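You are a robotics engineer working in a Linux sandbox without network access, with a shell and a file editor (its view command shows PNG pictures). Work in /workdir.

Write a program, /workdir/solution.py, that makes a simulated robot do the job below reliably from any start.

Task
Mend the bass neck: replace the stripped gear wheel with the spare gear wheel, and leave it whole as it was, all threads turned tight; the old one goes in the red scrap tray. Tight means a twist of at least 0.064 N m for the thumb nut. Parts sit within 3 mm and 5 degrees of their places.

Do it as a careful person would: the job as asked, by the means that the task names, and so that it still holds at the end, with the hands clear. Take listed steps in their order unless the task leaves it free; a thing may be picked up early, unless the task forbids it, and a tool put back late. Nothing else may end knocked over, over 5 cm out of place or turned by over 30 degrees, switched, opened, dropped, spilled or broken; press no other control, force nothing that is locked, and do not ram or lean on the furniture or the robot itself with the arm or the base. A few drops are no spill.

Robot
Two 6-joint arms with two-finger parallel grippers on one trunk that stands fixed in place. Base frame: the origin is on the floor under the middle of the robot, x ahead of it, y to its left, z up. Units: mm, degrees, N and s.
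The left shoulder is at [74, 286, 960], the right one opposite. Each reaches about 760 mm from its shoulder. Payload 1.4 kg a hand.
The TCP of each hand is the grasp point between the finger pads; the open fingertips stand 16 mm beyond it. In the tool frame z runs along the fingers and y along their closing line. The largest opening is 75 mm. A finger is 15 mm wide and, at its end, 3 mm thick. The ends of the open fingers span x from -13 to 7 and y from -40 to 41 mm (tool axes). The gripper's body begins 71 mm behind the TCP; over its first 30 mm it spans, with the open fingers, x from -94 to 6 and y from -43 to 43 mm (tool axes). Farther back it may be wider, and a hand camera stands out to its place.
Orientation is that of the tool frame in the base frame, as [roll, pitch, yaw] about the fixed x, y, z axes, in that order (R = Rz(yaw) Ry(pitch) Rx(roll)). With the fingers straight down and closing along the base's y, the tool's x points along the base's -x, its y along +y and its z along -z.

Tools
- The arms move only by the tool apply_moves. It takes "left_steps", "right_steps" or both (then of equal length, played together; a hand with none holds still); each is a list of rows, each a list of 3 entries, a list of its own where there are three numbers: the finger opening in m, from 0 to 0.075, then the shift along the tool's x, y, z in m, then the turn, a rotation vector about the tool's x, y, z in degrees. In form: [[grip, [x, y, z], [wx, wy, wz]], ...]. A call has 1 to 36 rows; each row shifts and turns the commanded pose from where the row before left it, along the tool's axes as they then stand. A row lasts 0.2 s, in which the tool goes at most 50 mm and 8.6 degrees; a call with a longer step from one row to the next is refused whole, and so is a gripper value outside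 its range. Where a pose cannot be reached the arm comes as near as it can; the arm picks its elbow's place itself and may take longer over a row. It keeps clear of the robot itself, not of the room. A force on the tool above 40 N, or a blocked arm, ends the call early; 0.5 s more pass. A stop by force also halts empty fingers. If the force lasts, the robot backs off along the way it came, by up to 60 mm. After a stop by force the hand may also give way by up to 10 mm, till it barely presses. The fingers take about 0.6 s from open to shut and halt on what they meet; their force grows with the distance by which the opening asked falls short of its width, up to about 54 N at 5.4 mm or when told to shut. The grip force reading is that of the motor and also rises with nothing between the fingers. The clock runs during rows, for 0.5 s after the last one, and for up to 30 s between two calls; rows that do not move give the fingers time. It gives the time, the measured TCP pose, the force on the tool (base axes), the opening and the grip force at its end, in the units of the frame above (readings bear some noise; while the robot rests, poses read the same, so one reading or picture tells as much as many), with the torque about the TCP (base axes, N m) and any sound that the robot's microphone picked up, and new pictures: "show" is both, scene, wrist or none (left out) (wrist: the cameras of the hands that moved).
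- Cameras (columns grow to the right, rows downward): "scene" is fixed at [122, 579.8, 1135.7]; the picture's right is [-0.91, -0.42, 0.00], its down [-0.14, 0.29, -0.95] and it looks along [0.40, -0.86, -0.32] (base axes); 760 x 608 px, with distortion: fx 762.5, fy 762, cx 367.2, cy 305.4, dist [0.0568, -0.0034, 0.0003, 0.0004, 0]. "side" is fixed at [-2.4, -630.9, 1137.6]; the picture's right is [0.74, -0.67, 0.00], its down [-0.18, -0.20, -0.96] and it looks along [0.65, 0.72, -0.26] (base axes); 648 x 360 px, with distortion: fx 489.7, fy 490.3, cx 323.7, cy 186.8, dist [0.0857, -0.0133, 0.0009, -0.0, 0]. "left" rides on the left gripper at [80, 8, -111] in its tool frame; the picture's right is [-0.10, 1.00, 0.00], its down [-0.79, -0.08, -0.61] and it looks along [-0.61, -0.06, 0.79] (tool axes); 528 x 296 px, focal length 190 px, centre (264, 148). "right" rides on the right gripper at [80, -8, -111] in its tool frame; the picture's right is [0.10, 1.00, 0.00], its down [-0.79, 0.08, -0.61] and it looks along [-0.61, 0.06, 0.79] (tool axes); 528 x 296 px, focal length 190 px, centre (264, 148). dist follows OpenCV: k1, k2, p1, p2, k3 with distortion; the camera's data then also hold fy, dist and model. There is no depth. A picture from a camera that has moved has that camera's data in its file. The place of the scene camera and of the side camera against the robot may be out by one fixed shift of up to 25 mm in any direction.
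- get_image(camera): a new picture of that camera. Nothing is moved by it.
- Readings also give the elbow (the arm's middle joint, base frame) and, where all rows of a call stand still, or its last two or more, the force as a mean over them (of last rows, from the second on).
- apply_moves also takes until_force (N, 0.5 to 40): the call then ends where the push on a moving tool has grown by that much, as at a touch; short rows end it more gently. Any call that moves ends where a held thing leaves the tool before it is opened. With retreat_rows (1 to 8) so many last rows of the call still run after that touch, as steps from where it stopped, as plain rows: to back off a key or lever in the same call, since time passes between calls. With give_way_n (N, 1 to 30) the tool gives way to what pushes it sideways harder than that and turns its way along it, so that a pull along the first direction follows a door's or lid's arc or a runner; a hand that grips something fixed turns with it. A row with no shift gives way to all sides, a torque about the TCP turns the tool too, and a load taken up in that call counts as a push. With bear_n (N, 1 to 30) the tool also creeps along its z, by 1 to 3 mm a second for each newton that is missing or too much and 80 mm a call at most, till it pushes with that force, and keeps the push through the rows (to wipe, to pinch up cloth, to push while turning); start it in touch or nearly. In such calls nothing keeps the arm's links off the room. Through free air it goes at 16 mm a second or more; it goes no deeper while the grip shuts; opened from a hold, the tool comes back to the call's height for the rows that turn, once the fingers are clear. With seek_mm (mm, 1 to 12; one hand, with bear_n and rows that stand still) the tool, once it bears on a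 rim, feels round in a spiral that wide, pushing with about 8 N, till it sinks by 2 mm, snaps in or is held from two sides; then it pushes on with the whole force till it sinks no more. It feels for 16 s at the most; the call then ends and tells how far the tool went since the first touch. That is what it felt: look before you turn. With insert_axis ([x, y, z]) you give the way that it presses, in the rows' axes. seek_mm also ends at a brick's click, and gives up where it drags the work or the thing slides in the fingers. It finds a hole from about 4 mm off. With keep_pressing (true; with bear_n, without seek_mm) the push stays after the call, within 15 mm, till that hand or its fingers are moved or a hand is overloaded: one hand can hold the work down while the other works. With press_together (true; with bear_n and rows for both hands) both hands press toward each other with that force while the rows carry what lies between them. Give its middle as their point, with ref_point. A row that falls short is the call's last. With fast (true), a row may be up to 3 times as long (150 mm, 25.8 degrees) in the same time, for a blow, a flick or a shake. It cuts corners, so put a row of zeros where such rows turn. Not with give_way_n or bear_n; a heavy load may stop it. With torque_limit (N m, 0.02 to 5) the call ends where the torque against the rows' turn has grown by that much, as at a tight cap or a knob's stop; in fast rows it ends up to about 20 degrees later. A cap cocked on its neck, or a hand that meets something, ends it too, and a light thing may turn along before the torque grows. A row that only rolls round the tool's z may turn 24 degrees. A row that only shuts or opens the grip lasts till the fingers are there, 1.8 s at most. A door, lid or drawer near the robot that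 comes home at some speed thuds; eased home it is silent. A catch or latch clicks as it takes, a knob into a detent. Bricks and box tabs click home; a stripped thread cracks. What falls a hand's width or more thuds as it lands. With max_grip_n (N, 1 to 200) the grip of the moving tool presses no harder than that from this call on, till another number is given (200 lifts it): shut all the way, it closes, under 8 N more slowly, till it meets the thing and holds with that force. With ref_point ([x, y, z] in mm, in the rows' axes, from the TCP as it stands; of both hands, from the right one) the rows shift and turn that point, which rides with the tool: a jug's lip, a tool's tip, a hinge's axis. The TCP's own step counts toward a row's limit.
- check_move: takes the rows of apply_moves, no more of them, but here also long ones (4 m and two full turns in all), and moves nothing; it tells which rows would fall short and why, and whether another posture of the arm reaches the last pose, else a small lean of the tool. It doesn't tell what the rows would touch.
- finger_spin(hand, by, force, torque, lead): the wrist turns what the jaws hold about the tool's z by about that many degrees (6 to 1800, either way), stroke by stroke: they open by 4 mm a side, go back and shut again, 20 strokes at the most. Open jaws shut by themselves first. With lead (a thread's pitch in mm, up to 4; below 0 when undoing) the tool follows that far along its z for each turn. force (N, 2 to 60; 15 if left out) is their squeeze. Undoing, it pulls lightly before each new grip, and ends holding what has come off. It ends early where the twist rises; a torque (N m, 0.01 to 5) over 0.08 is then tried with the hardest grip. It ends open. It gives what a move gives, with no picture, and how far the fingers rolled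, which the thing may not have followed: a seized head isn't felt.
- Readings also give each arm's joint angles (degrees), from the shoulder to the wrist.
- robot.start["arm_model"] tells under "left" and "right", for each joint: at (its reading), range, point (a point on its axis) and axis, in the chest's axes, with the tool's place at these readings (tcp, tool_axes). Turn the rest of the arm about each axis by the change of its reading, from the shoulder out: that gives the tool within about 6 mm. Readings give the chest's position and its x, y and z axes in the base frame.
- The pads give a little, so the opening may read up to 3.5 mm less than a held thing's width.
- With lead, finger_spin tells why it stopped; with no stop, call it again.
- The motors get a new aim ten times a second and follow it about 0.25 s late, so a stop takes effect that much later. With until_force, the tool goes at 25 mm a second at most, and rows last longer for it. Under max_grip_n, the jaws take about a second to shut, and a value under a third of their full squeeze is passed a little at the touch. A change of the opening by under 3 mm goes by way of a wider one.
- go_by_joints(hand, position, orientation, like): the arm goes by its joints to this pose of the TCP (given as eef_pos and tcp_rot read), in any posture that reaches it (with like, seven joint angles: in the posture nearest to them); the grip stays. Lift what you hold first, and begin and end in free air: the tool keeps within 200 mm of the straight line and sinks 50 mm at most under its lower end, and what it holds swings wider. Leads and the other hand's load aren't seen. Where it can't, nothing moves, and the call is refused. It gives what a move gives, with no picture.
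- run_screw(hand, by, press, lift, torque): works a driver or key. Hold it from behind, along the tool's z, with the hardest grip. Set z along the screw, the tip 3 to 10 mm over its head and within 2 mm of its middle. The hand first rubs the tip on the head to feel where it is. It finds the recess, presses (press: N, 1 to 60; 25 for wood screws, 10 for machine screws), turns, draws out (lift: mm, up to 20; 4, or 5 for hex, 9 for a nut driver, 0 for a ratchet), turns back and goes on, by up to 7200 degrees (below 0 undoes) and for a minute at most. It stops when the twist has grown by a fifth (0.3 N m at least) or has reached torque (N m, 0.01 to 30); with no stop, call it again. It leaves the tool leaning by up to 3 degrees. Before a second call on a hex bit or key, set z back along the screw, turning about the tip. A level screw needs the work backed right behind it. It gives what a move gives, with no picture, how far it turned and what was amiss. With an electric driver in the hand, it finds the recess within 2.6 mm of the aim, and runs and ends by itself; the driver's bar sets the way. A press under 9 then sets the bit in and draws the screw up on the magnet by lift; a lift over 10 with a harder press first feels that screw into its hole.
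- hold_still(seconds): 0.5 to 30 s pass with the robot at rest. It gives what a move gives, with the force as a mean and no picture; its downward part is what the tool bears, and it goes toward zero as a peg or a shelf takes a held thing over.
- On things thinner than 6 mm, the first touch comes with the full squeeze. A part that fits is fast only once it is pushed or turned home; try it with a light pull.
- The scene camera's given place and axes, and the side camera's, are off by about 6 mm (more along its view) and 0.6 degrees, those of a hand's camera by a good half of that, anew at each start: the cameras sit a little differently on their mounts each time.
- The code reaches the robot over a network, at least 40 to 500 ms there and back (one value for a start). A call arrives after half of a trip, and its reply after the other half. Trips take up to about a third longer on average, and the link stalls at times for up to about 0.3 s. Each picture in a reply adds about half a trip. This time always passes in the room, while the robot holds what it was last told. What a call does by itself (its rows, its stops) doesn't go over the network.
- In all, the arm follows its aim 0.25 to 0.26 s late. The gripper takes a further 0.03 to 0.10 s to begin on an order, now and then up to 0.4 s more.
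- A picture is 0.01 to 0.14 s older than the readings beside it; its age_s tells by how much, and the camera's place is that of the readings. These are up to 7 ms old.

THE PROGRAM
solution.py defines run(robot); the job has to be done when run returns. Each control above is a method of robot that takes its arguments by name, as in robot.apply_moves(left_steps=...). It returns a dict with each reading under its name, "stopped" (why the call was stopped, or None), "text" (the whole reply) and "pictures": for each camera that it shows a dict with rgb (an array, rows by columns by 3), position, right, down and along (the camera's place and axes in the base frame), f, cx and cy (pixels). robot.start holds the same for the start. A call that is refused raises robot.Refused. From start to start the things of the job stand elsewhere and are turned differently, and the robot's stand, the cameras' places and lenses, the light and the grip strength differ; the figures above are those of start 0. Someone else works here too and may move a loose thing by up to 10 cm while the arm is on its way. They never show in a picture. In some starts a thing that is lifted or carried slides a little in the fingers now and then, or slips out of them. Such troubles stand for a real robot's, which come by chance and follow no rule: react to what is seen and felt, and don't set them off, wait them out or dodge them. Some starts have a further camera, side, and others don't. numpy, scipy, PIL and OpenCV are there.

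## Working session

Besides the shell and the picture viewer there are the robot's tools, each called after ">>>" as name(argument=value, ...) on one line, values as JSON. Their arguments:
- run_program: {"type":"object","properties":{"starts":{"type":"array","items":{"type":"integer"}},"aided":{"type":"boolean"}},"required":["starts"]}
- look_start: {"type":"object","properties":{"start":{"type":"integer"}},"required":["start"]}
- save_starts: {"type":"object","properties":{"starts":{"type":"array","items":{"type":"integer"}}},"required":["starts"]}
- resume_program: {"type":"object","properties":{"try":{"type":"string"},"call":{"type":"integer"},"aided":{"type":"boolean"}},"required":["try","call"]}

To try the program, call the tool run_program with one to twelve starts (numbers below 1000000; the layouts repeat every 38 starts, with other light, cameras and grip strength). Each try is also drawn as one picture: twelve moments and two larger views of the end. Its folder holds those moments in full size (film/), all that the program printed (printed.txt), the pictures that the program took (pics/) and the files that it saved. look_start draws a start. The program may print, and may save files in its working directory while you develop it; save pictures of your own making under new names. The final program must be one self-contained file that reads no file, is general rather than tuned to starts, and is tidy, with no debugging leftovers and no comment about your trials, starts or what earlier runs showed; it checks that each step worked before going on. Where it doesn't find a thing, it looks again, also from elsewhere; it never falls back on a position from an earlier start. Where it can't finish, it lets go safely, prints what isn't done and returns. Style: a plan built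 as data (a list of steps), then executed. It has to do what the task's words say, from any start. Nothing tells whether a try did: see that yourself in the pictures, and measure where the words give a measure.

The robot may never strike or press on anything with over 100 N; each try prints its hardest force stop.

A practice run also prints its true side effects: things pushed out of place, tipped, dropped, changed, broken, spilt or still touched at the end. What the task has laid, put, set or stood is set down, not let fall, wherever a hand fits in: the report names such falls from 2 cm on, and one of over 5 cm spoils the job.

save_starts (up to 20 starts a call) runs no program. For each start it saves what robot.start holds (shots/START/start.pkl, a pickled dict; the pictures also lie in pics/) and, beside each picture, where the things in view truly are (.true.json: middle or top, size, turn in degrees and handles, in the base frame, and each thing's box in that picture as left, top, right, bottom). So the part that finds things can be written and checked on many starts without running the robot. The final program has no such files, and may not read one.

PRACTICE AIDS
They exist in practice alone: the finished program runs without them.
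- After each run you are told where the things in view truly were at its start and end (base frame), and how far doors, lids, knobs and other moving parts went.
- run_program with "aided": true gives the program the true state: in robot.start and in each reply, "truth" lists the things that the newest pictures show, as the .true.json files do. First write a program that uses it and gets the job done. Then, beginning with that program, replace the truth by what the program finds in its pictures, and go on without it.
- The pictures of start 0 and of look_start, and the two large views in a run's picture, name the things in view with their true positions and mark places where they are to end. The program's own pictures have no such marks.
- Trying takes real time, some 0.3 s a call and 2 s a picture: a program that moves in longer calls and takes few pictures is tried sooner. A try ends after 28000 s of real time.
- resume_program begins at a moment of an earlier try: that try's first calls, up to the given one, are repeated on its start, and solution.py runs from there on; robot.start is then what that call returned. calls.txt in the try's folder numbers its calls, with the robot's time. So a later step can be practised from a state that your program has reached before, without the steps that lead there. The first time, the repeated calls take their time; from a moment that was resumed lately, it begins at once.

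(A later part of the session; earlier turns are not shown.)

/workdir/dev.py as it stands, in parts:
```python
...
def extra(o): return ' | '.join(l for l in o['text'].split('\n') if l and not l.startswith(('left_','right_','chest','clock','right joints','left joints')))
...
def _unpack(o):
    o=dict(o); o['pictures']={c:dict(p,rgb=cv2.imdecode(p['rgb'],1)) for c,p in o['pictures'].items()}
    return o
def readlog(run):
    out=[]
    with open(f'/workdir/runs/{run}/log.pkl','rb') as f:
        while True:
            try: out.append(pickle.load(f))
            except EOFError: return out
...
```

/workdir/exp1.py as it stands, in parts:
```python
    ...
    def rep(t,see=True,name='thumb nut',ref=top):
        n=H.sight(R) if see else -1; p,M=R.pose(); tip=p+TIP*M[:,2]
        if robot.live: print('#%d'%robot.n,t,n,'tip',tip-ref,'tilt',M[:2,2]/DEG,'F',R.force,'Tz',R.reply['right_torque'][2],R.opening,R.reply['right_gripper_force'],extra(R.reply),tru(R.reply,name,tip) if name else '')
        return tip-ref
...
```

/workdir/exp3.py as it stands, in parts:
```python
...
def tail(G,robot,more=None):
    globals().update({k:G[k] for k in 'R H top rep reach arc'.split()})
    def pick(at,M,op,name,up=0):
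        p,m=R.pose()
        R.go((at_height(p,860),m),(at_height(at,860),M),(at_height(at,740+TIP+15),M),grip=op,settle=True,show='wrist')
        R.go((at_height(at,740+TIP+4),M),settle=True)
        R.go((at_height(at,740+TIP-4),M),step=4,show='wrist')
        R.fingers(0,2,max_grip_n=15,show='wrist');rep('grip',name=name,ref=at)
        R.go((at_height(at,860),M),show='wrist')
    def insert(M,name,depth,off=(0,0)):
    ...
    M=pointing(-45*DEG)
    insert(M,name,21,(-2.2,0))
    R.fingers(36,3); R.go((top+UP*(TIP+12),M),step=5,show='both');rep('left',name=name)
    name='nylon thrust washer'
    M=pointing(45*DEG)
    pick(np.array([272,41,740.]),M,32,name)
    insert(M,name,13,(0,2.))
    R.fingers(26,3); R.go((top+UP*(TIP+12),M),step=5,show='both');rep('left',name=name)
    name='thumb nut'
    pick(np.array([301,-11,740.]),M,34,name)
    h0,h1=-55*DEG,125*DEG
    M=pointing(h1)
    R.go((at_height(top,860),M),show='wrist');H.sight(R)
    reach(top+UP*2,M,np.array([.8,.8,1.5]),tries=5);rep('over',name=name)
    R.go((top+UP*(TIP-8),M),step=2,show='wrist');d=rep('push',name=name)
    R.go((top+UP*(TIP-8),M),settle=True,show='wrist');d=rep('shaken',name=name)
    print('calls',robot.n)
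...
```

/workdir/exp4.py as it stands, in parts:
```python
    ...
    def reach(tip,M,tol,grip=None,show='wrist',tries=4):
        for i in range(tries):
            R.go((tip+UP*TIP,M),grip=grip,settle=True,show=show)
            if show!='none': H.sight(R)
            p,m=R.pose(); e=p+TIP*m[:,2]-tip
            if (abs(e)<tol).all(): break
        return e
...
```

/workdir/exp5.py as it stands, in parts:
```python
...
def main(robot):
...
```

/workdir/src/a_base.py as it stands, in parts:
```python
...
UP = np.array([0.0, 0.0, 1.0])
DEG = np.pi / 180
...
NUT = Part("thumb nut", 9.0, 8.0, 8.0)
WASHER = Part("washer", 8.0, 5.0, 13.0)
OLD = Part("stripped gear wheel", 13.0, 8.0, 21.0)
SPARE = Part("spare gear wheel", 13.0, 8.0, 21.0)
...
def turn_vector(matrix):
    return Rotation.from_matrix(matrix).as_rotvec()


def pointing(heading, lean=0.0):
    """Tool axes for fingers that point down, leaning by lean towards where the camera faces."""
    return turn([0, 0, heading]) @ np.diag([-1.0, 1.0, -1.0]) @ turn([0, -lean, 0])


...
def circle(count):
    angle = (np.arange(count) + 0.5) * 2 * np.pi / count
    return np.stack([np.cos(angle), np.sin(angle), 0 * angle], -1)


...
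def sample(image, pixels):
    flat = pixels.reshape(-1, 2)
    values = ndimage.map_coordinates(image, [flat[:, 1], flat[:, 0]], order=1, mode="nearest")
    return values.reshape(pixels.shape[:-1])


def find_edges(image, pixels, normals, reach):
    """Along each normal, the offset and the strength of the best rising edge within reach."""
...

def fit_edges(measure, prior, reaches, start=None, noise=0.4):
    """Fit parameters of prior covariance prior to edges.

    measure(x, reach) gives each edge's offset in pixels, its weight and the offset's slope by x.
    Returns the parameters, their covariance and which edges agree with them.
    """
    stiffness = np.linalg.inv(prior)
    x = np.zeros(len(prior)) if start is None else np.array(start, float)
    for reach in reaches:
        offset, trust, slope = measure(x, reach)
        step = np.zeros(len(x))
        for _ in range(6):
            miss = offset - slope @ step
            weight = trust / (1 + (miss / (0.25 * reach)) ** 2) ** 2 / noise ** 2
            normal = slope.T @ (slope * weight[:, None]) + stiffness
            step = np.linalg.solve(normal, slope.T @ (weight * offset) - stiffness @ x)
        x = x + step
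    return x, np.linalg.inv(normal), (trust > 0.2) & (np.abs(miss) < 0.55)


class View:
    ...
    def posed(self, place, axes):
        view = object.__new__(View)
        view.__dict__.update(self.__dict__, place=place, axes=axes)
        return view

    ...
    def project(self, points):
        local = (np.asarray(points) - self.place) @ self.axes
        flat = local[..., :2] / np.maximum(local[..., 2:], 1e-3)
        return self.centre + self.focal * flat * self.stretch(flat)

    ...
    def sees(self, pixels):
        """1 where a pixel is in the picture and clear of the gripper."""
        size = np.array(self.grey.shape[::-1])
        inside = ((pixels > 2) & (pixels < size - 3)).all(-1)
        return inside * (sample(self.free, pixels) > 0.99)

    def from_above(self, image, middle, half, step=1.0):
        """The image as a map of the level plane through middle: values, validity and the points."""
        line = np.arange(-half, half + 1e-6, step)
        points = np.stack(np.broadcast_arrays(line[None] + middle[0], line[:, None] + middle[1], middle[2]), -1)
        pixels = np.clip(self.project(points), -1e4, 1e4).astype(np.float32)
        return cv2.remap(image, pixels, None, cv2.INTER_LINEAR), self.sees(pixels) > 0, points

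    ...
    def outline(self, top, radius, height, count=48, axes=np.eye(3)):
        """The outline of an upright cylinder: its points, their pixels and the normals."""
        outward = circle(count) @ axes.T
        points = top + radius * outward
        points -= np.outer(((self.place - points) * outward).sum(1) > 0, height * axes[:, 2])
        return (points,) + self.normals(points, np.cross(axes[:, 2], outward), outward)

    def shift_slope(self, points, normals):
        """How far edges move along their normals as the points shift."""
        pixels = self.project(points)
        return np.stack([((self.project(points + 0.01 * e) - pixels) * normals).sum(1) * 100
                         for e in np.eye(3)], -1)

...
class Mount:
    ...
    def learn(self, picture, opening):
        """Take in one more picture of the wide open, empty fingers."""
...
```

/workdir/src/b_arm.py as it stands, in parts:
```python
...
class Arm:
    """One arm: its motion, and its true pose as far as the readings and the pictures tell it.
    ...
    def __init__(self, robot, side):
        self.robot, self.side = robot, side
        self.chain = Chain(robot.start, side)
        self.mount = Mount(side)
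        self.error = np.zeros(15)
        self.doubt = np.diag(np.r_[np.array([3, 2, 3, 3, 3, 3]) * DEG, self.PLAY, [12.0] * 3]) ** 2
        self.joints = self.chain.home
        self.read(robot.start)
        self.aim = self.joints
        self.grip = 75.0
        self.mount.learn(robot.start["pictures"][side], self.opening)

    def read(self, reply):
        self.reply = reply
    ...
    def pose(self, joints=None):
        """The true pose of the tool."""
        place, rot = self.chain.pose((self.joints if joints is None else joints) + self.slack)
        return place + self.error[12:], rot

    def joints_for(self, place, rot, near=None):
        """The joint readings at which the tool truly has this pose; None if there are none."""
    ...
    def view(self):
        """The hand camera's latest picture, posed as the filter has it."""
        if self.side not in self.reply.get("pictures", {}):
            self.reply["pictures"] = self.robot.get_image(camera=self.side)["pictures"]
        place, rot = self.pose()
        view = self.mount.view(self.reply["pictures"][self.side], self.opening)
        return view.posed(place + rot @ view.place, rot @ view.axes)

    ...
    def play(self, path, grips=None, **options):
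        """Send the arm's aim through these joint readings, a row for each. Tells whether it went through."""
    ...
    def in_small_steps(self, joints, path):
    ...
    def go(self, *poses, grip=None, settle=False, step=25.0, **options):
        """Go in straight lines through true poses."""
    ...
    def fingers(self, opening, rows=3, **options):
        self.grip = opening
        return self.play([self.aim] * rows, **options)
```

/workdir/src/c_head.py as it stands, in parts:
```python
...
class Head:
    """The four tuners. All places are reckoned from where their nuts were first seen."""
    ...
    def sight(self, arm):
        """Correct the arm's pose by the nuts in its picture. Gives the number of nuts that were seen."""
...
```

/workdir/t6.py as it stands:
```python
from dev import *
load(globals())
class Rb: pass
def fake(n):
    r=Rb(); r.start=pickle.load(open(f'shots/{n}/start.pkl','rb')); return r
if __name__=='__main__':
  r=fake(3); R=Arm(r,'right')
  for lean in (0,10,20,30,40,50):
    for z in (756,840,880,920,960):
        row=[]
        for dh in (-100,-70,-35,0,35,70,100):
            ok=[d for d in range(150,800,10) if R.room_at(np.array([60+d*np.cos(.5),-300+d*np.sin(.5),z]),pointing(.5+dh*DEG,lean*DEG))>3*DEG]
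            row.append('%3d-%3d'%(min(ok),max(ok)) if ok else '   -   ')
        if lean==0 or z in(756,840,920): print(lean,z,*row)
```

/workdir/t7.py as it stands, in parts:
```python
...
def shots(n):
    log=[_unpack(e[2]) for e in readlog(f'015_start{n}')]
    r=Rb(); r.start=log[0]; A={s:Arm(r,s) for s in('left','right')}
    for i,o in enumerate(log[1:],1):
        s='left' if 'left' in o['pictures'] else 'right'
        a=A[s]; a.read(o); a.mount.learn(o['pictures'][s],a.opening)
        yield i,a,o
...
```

View /workdir/m.png

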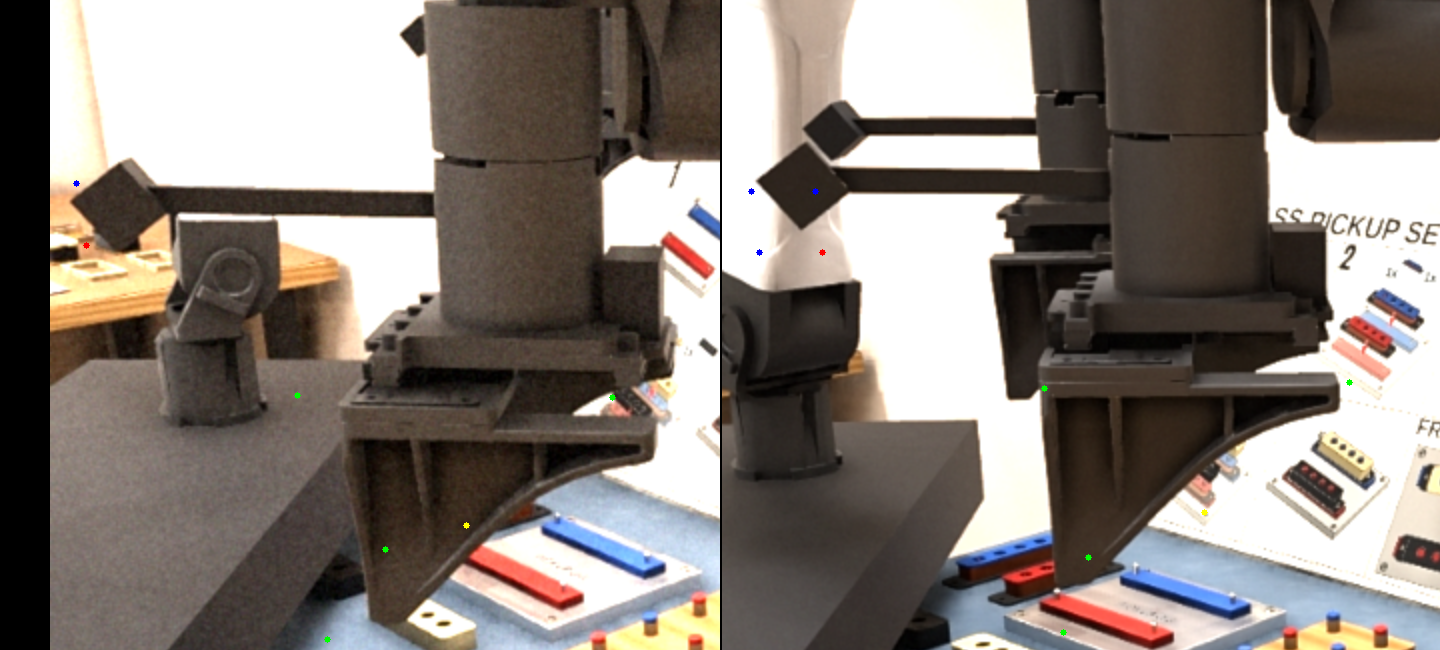

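```bash
cd /workdir && cat > exp6.py <<'E'
from exp3 import *
import exp3
def more(G,robot):
    globals().update({k:G[k] for k in 'R H top rep reach arc'.split()})
    name='thumb nut'; h0,h1=-55*DEG,125*DEG
    R.aim=R.joints+0; R.go((top+UP*(TIP+20),pointing(h1)))
    R.fingers(0,2,max_grip_n=200)
    for off in [(3.5,0),(0,-3),(-2.5,0),(0,2),(1.5,0),(0,0)]:
        M=pointing(h1); o=top+M@np.r_[off,0]
        R.go((top+UP*(TIP+12),M))
        reach(o+UP*2,M,np.array([.6,.6,1.5]),tries=5)
        R.go((o+UP*(TIP-8),M),step=2,show='wrist');d=rep('push %s'%(off,),name=name)
        P=[];q=R.aim
        for s in np.arange(1,27)/26:
            q=R.joints_for(o+UP*(TIP-8),pointing(h1+s*(h0-h1)),q);P.append(q)
        R.play(R.in_small_steps(R.aim,P)+[q],show='wrist');rep('  turned',name=name)
        R.go((top+UP*(TIP+12),pointing(h0)),step=5,show='wrist');d=rep('  pull',name=name)
        if d[2]<3: break
    p,m=R.pose()
    for x,y,z,h in [(260,0,760,0),(240,0,760,0),(220,0,760,0),(200,0,760,0),(220,0,800,0),(260,0,800,0),(220,0,860,0),(220,0,760,60),(190,0,760,90),(160,0,760,90)]:
        M=pointing(h*DEG); P=np.array([x,y,z])
        o=robot.check_move(right_steps=[[0.0,list(m.T@(P-p)/1000),list(np.degrees(turn_vector(m.T@M)))]])
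        print(x,y,z,h,extra(o)[:200])
E
cat > solution.py <<'E'
import sys; sys.path.insert(0,'/workdir')
from exp6 import *
def run(robot): main(Rec(robot,'013_start1',156),lambda G,r: tail(G,r,more))
E
sed -i 's/np.array(\[3, 2, 3, 3, 3, 3\]) \* DEG, self.PLAY, \[12.0\]/np.array([1.5, 2, 3, 3, 3, 3]) * DEG, self.PLAY, [6.0]/' src/b_arm.py; tail -3 runs/013_start1/calls.txt
```

```text
156 535.9 s apply_moves
157 542.0 s apply_moves
158 543.9 s apply_moves
```

>>> resume_program(try="013_start1", call=156, aided=true)

```text
start 1: the program ran to its end; ended at 575 s after 21 calls; force stops 0; side effects: neck nut2 is still touched; picture: runs/016_start1/film.png
truly, at the start (base frame, mm): brass gear wheel middle [458.0, -114.0, 805.0], turned 135.0 degrees; nylon thrust washer middle [458.0, -114.0, 812.0], turned 135.0 degrees; brass gear wheel middle [496.0, -76.0, 805.0], turned 135.0 degrees; nylon thrust washer middle [496.0, -76.0, 812.0], turned 135.0 degrees; spare gear wheel middle [360.0, 51.0, 744.0], turned 142.0 degrees; nylon thrust washer middle [404.0, -61.0, 812.0], turned 135.0 degrees; brass gear wheel middle [443.0, -23.0, 805.0], turned 135.0 degrees; nylon thrust washer middle [443.0, -23.0, 812.0], turned 135.0 degrees; thumb nut middle [458.0, -114.0, 818.0], turned 135.0 degrees; thumb nut middle [496.0, -76.0, 818.0], turned 135.0 degrees; thumb nut middle [404.0, -61.0, 818.0], turned 135.0 degrees; thumb nut middle [443.0, -23.0, 818.0], turned 135.0 degrees; stripped gear wheel middle [404.0, -61.0, 805.0], turned 135.0 degrees; red scrap tray top [539.0, 63.0, 744.0], turned -46.0 degrees; red pole magnet middle [339.0, 144.0, 752.0], turned -45.0 degrees; blue pole magnet middle [371.0, 113.0, 752.0], turned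 -45.0 degrees
truly, at the end (base frame, mm): brass gear wheel middle [459.0, -115.0, 805.0], turned 135.0 degrees; nylon thrust washer middle [459.0, -115.0, 812.0], turned 135.0 degrees; brass gear wheel middle [497.0, -76.0, 805.0], turned 135.0 degrees; nylon thrust washer middle [497.0, -76.0, 812.0], turned 135.0 degrees; spare gear wheel middle [405.0, -61.0, 805.0], turned 45.0 degrees; nylon thrust washer middle [401.0, -14.0, 806.0], turned -55.0 degrees; brass gear wheel middle [443.0, -23.0, 805.0], turned 135.0 degrees; nylon thrust washer middle [443.0, -23.0, 812.0], turned 135.0 degrees; thumb nut middle [459.0, -115.0, 818.0], turned 135.0 degrees; thumb nut middle [497.0, -76.0, 818.0], turned 135.0 degrees; thumb nut middle [405.0, -61.0, 824.0], turned -55.0 degrees; thumb nut middle [443.0, -23.0, 818.0], turned 135.0 degrees; stripped gear wheel middle [240.0, -21.0, 744.0], turned -135.0 degrees; red scrap tray top [539.0, 63.0, 744.0], turned -46.0 degrees; blue pole magnet middle [371.0, 113.0, 752.0], turned -45.0 degrees; scrap tray middle [539.0, 63.0, 754.0], turned -46.0 degrees
[0.10 -1.02 0.32]
[0.98 0.33 0.67]
[0.21 1.58 0.02]
[-0.02 -1.01 -0.02]
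[-0.30 -1.10 -1.34]
calls 156
#165 push (3.5, 0) 3 tip [3.36 -2.24 -1.65] tilt [0.27 0.31] F [0.30 0.20 2.30] Tz -0.03 16.8 44.1  [([409.0, -63.0, 825.0], 1, 125.0)]
#166   turned 2 tip [0.01 -0.27 -1.93] tilt [0.22 -0.04] F [1.40 1.10 1.90] Tz 0.03 16.8 44.3  [([405.0, -61.0, 824.0], 0, -54.0)]
#167   pull 2 tip [-0.28 -0.25 -1.41] tilt [0.06 -0.15] F [-2.80 0.20 -6.40] Tz 0.06 16.8 44.2  [([405.0, -61.0, 824.0], 0, -55.0)]
260 0 760 0 every row is in reach
240 0 760 0 every row is in reach
220 0 760 0 every row is in reach
200 0 760 0 every row is in reach
220 0 800 0 every row is in reach
260 0 800 0 every row is in reach
220 0 860 0 every row is in reach
220 0 760 60 every row is in reach
190 0 760 90 right hand would fall short: row 1 (row 1: the arm would meet the robot's body; short by 8.0 mm and 5.0 degrees; no clear posture reaches the last pose from here; it does with the tool turned by [-10.
160 0 760 90 right hand would fall short: row 1 (row 1: the arm would meet the robot's body; short by 37.0 mm and 21.0 degrees; no clear posture reaches the last pose from here)
```

```bash
cd /workdir && sed -i 's/np.array(\[1.5, 2, 3, 3, 3, 3\]) \* DEG, self.PLAY, \[6.0\]/np.array([3, 2, 3, 3, 3, 3]) * DEG, self.PLAY, [12.0]/' src/b_arm.py; grep -n "self.doubt = np.diag" src/b_arm.py; python - <<'E'
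from t7 import *
ims=[]
for i,a,o in shots(19):
    if i in (3,7,10):
        v=a.view(); im=np.clip(v.rgb[...,::-1]*2.2,0,255).astype(np.uint8).copy()
        for X,Z,c in [(120,893,(0,0,255)),(140,893,(0,255,0)),(160,893,(255,0,0)),(140,833,(0,255,255))]:
            P=np.array([[X,y,Z] for y in range(-200,400,10)]); P=P[(P-v.place)@v.axes[:,2]>20]
            for u in v.project(P): cv2.circle(im,tuple(int(k) for k in np.clip(u,-999,999)),1,c,-1)
        ims.append(im)
cv2.imwrite('m.png',np.hstack(ims))
E
```

```text
19:        self.doubt = np.diag(np.r_[np.array([3, 2, 3, 3, 3, 3]) * DEG, self.PLAY, [12.0] * 3]) ** 2
```

View /workdir/m.png

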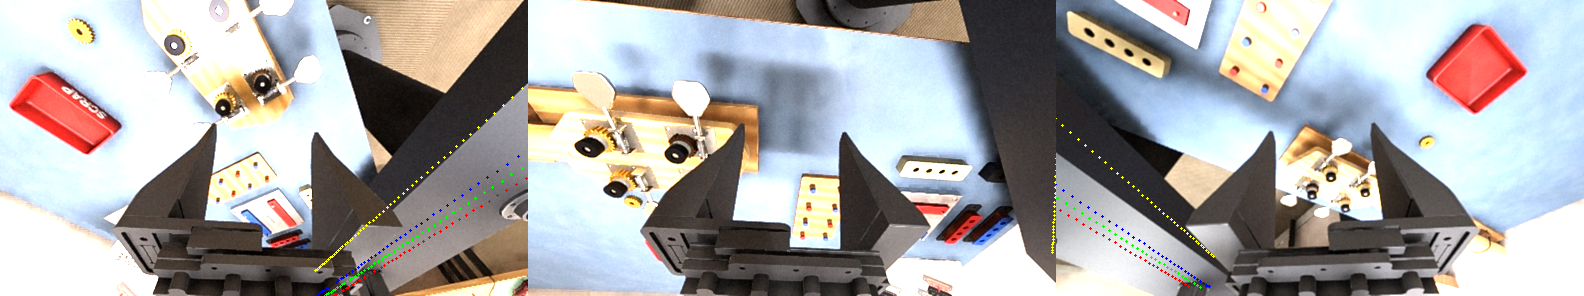

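```bash
cd /workdir && cat > src/d_mat.py <<'E'


# ---------------------------------------------------------------- the mat and what lies on it

def mat_colour(picture):
    """The logarithm of the blue mat's colour, as this camera renders it."""
    colours = np.log(cv2.GaussianBlur(picture["rgb"].astype(np.float32), (0, 0), 0.8) + 4).reshape(-1, 3)
    blue = np.where(colours.mean(1) > np.log(30), colours[:, 2] - colours[:, 0], -9)
    level = np.percentile(blue, 93)
    for _ in range(4):
        near = np.abs(blue - level) < 0.12
        level = np.median(blue[near])
    return np.median(colours[near], 0)


def tints(view):
    """For each pixel, how much warmer, greener and lighter than the mat it is."""
    colour = np.log(cv2.GaussianBlur(view.rgb, (0, 0), 0.8) + 4) - view.mat
    return colour @ np.array([[1, -0.5, 1 / 3], [0, 1, 1 / 3], [-1, -0.5, 1 / 3]], np.float32)


def mat_mask(view):
    warm, green, light = np.moveaxis(tints(view), -1, 0)
    return ((np.abs(warm + 0.02) < 0.22) & (np.abs(green) < 0.08) & (light > -1.2) & (light < 0.55)) * view.free


def red_mask(view):
    warm, green, _ = np.moveaxis(tints(view), -1, 0)
    return ((warm > 0.8) & (green < -0.27 * warm)) * view.free


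def fit_part(view, part, top, spread, axes=np.eye(3)):
    """Lay a part's outline on its edges against the mat.

    Gives its top's middle, how much of the outline was found, and by how much it seems too wide.
    """
    if part is NUT:
        image = 40 * np.log(view.grey + 6)
    else:
        image = view.rgb[..., 2] - np.exp(view.mat[2] - view.mat[0]) * view.rgb[..., 0]

    def measure(x, reach):
        points, pixels, normals = view.outline(top + x[:3], part.radius + x[3], part.height, axes=axes)
        offset, strength = find_edges(image, pixels, normals, reach)
        slope = view.shift_slope(points, normals)
        outward = circle(len(points)) @ axes.T
        trust = np.clip((strength - 2) / 5, 0, 1) * view.sees(pixels + normals)
        return offset, trust, np.c_[slope, (slope * outward).sum(1)]

    x, _, good = fit_edges(measure, np.diag(np.r_[spread, 0.7]) ** 2, (5, 3.5, 2.5, 2, 2), tolerance=1.0)
    return top + x[:3], good.mean(), x[3]


def lying_parts(view, part, middle, half):
    """Things like this part that lie on the mat around middle: their places and how well each was seen."""
    step, tint = (1.0 if half < 150 else 2.0), tints(view)
    mat, valid, points = view.from_above(mat_mask(view), middle + part.height * UP, half, step)
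    size = int((part.radius + 14) / step)
    radius = step * np.hypot(*np.mgrid[-size:size + 1, -size:size + 1])

    def mean(image, low, high):
        ring = ((radius >= low) & (radius < high)).astype(np.float32)
        return cv2.filter2D(image.astype(np.float32), -1, ring / ring.sum(), borderType=cv2.BORDER_CONSTANT)

    inner, outer = (4.0, part.radius - 0.5), (part.radius + 2, part.radius + 12)
    score = mean((1 - mat) * valid, *inner) * mean(mat, *outer) / np.maximum(mean(valid, *outer), 0.5)
    peaks = (score == ndimage.maximum_filter(score, int(16 / step))) & (score > 0.3)
    found = []
    for top in points[peaks][np.argsort(-score[peaks])[:12]]:
        top, share, wider = fit_part(view, part, top, (5.0, 5.0, 0.01))
        face = view.project(top + (part.radius + 3.5) / 2 * circle(24))
        colour = np.array([np.median(sample(tint[..., k], face)) for k in range(3)])
        around = sample(mat_mask(view), view.project(top + (part.radius + 9) * circle(24))).mean()
        found.append((top - part.height * UP, share, wider, colour, around))
    return found
E
python - <<'E'
s=open('/workdir/src/a_base.py').read()
s=s.replace("start=None, noise=0.4):","start=None, noise=0.4, tolerance=0.55):").replace("(np.abs(miss) < 0.55)","(np.abs(miss) < tolerance)")
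open('/workdir/src/a_base.py','w').write(s)
s=open('/workdir/src/b_arm.py').read()
s=s.replace('''        self.mount.learn(robot.start["pictures"][side], self.opening)
''','''        self.mount.learn(robot.start["pictures"][side], self.opening)
        self.mat = mat_colour(robot.start["pictures"][side])
''').replace('''        return view.posed(place + rot @ view.place''','''        view.mat = self.mat
        return view.posed(place + rot @ view.place''')
open('/workdir/src/b_arm.py','w').write(s)
E
cat > t9.py <<'E'
from t7 import *
from dev import _unpack
def seq(run):
    log=[_unpack(e[2]) for e in readlog(run)]
    r=Rb(); r.start=log[0]; A={s:Arm(r,s) for s in('left','right')}
    for i,o in enumerate(log[1:],1):
        if 'right_opening' not in o: continue
        for a in A.values(): a.read(o)
        for s in A:
            if s in o['pictures']:
                a=A[s]
                if a.opening>74: a.mount.learn(o['pictures'][s],a.opening)
                yield i,a,o
NAMES={NUT:'thumb nut',WASHER:'nylon thrust washer',OLD:'stripped gear wheel',SPARE:'spare gear wheel'}
if __name__=='__main__':
  H=Head([450.3,-68.8,822],-45*DEG)
  for i,a,o in seq('013_start1'):
    H.marks=[1,2,3] if i>5 else [0,1,2,3]
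    H.sight(a)
    if i in(86,96,107,112,114,128,145):
        v=a.view()
        for part in (NUT,WASHER,OLD):
            for f in lying_parts(v,part,np.array([300,0,740.]),140):
                if f[1]>.3 and f[4]>.4: print(i,part.name[:6],f[0][:2],'share %.2f wider %.1f'%f[1:3],f[3],'around %.2f'%f[4])
E
python t9.py
```

```text
86 thumb  [300.63 -11.70] share 1.00 wider -0.2 [0.38 -0.07 -2.26] around 0.83
86 thumb  [431.62 -120.42] share 0.38 wider -1.3 [0.92 0.04 -0.45] around 0.42
86 washer [357.28 46.62] share 0.58 wider -1.5 [1.49 0.31 -0.16] around 0.66
86 stripp [360.05 51.54] share 0.75 wider -1.2 [1.44 0.31 0.17] around 0.73
96 thumb  [300.88 -11.12] share 1.00 wider -0.2 [0.26 -0.07 -1.18] around 1.00
96 thumb  [353.51 -32.04] share 0.33 wider -0.4 [1.08 0.11 -0.29] around 0.50
96 washer [303.17 -10.44] share 0.33 wider -0.2 [0.26 -0.07 -1.16] around 1.00
96 washer [273.65 41.76] share 0.85 wider -0.3 [0.47 0.02 -0.33] around 0.63
96 washer [357.19 -31.97] share 0.38 wider -0.3 [1.02 0.11 -0.02] around 0.50
107 thumb  [266.69 33.42] share 0.50 wider -1.9 [0.51 0.02 -0.69] around 0.62
107 washer [273.45 41.76] share 0.83 wider -1.4 [0.41 0.02 0.07] around 0.53
107 stripp [242.41 -15.89] share 0.40 wider -0.3 [0.99 -0.02 -1.56] around 0.45
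112 thumb  [277.90 36.27] share 0.98 wider -4.6 [0.26 0.01 0.81] around 1.00
112 thumb  [316.51 -84.96] share 0.33 wider -0.0 [0.41 0.04 0.27] around 0.49
112 thumb  [301.85 -11.97] share 0.58 wider -1.1 [0.21 -0.03 -1.11] around 0.54
112 washer [271.99 40.98] share 1.00 wider -0.9 [0.24 0.01 0.75] around 1.00
112 washer [299.47 -73.78] share 0.38 wider 0.6 [0.37 0.04 0.37] around 0.56
112 washer [310.48 -86.49] share 0.40 wider 0.3 [0.39 0.04 0.33] around 0.50
112 washer [412.88 48.06] share 0.52 wider -0.4 [0.73 0.07 0.45] around 0.46
112 washer [335.99 -18.19] share 0.50 wider 1.3 [1.15 0.15 -0.09] around 0.44
112 stripp [307.94 -72.52] share 0.48 wider 1.4 [0.39 0.04 0.32] around 0.42
112 stripp [313.55 -79.24] share 0.48 wider 1.0 [0.41 0.04 0.27] around 0.52
112 stripp [413.42 40.29] share 0.44 wider -0.2 [0.75 0.08 0.41] around 0.42
112 stripp [338.87 -14.14] share 0.42 wider -1.2 [1.06 0.14 0.06] around 0.48
114 thumb  [273.34 44.13] share 0.38 wider 0.2 [0.29 0.01 0.70] around 1.00
114 thumb  [357.48 50.43] share 0.33 wider 0.2 [1.58 0.32 -0.59] around 0.74
114 thumb  [369.53 60.99] share 0.40 wider -1.1 [1.27 0.19 -0.72] around 0.69
114 washer [273.31 44.10] share 0.85 wider -0.1 [0.31 0.02 0.76] around 1.00
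114 washer [357.14 48.25] share 0.40 wider -1.1 [1.48 0.29 -0.66] around 0.67
114 washer [364.88 57.12] share 0.65 wider 3.6 [1.63 0.34 -0.60] around 0.74
114 stripp [362.95 54.33] share 0.71 wider -0.4 [1.69 0.36 -0.58] around 0.85
128 thumb  [301.96 -8.18] share 1.00 wider -0.1 [0.26 -0.06 -1.14] around 1.00
128 thumb  [240.35 -17.62] share 0.60 wider 2.4 [1.23 0.07 -0.74] around 1.00
128 thumb  [354.47 -29.96] share 0.46 wider -0.5 [1.04 0.10 -0.33] around 0.53
128 thumb  [265.84 37.95] share 0.35 wider 0.0 [0.42 0.01 -1.31] around 0.44
128 washer [305.21 -7.82] share 0.42 wider 0.7 [0.26 -0.06 -1.16] around 1.00
128 washer [358.87 -29.25] share 0.42 wider -0.4 [1.04 0.10 -0.03] around 0.50
128 stripp [239.55 -17.49] share 0.46 wider -1.0 [1.23 0.07 -0.73] around 1.00
145 thumb  [238.64 -18.55] share 0.56 wider 1.9 [1.24 0.07 -0.86] around 1.00
145 washer [238.58 -16.23] share 0.56 wider 2.5 [1.22 0.07 -0.85] around 1.00
145 washer [238.58 -16.23] share 0.56 wider 2.5 [1.22 0.07 -0.85] around 1.00
145 washer [238.58 -16.23] share 0.56 wider 2.5 [1.22 0.07 -0.85] around 1.00
145 washer [238.58 -16.23] share 0.56 wider 2.5 [1.22 0.07 -0.85] around 1.00
145 washer [238.58 -16.23] share 0.56 wider 2.5 [1.22 0.07 -0.85] around 1.00
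145 washer [238.58 -16.23] share 0.56 wider 2.5 [1.22 0.07 -0.85] around 1.00
145 stripp [239.15 -20.15] share 0.46 wider -0.5 [1.22 0.07 -0.85] around 0.83
```

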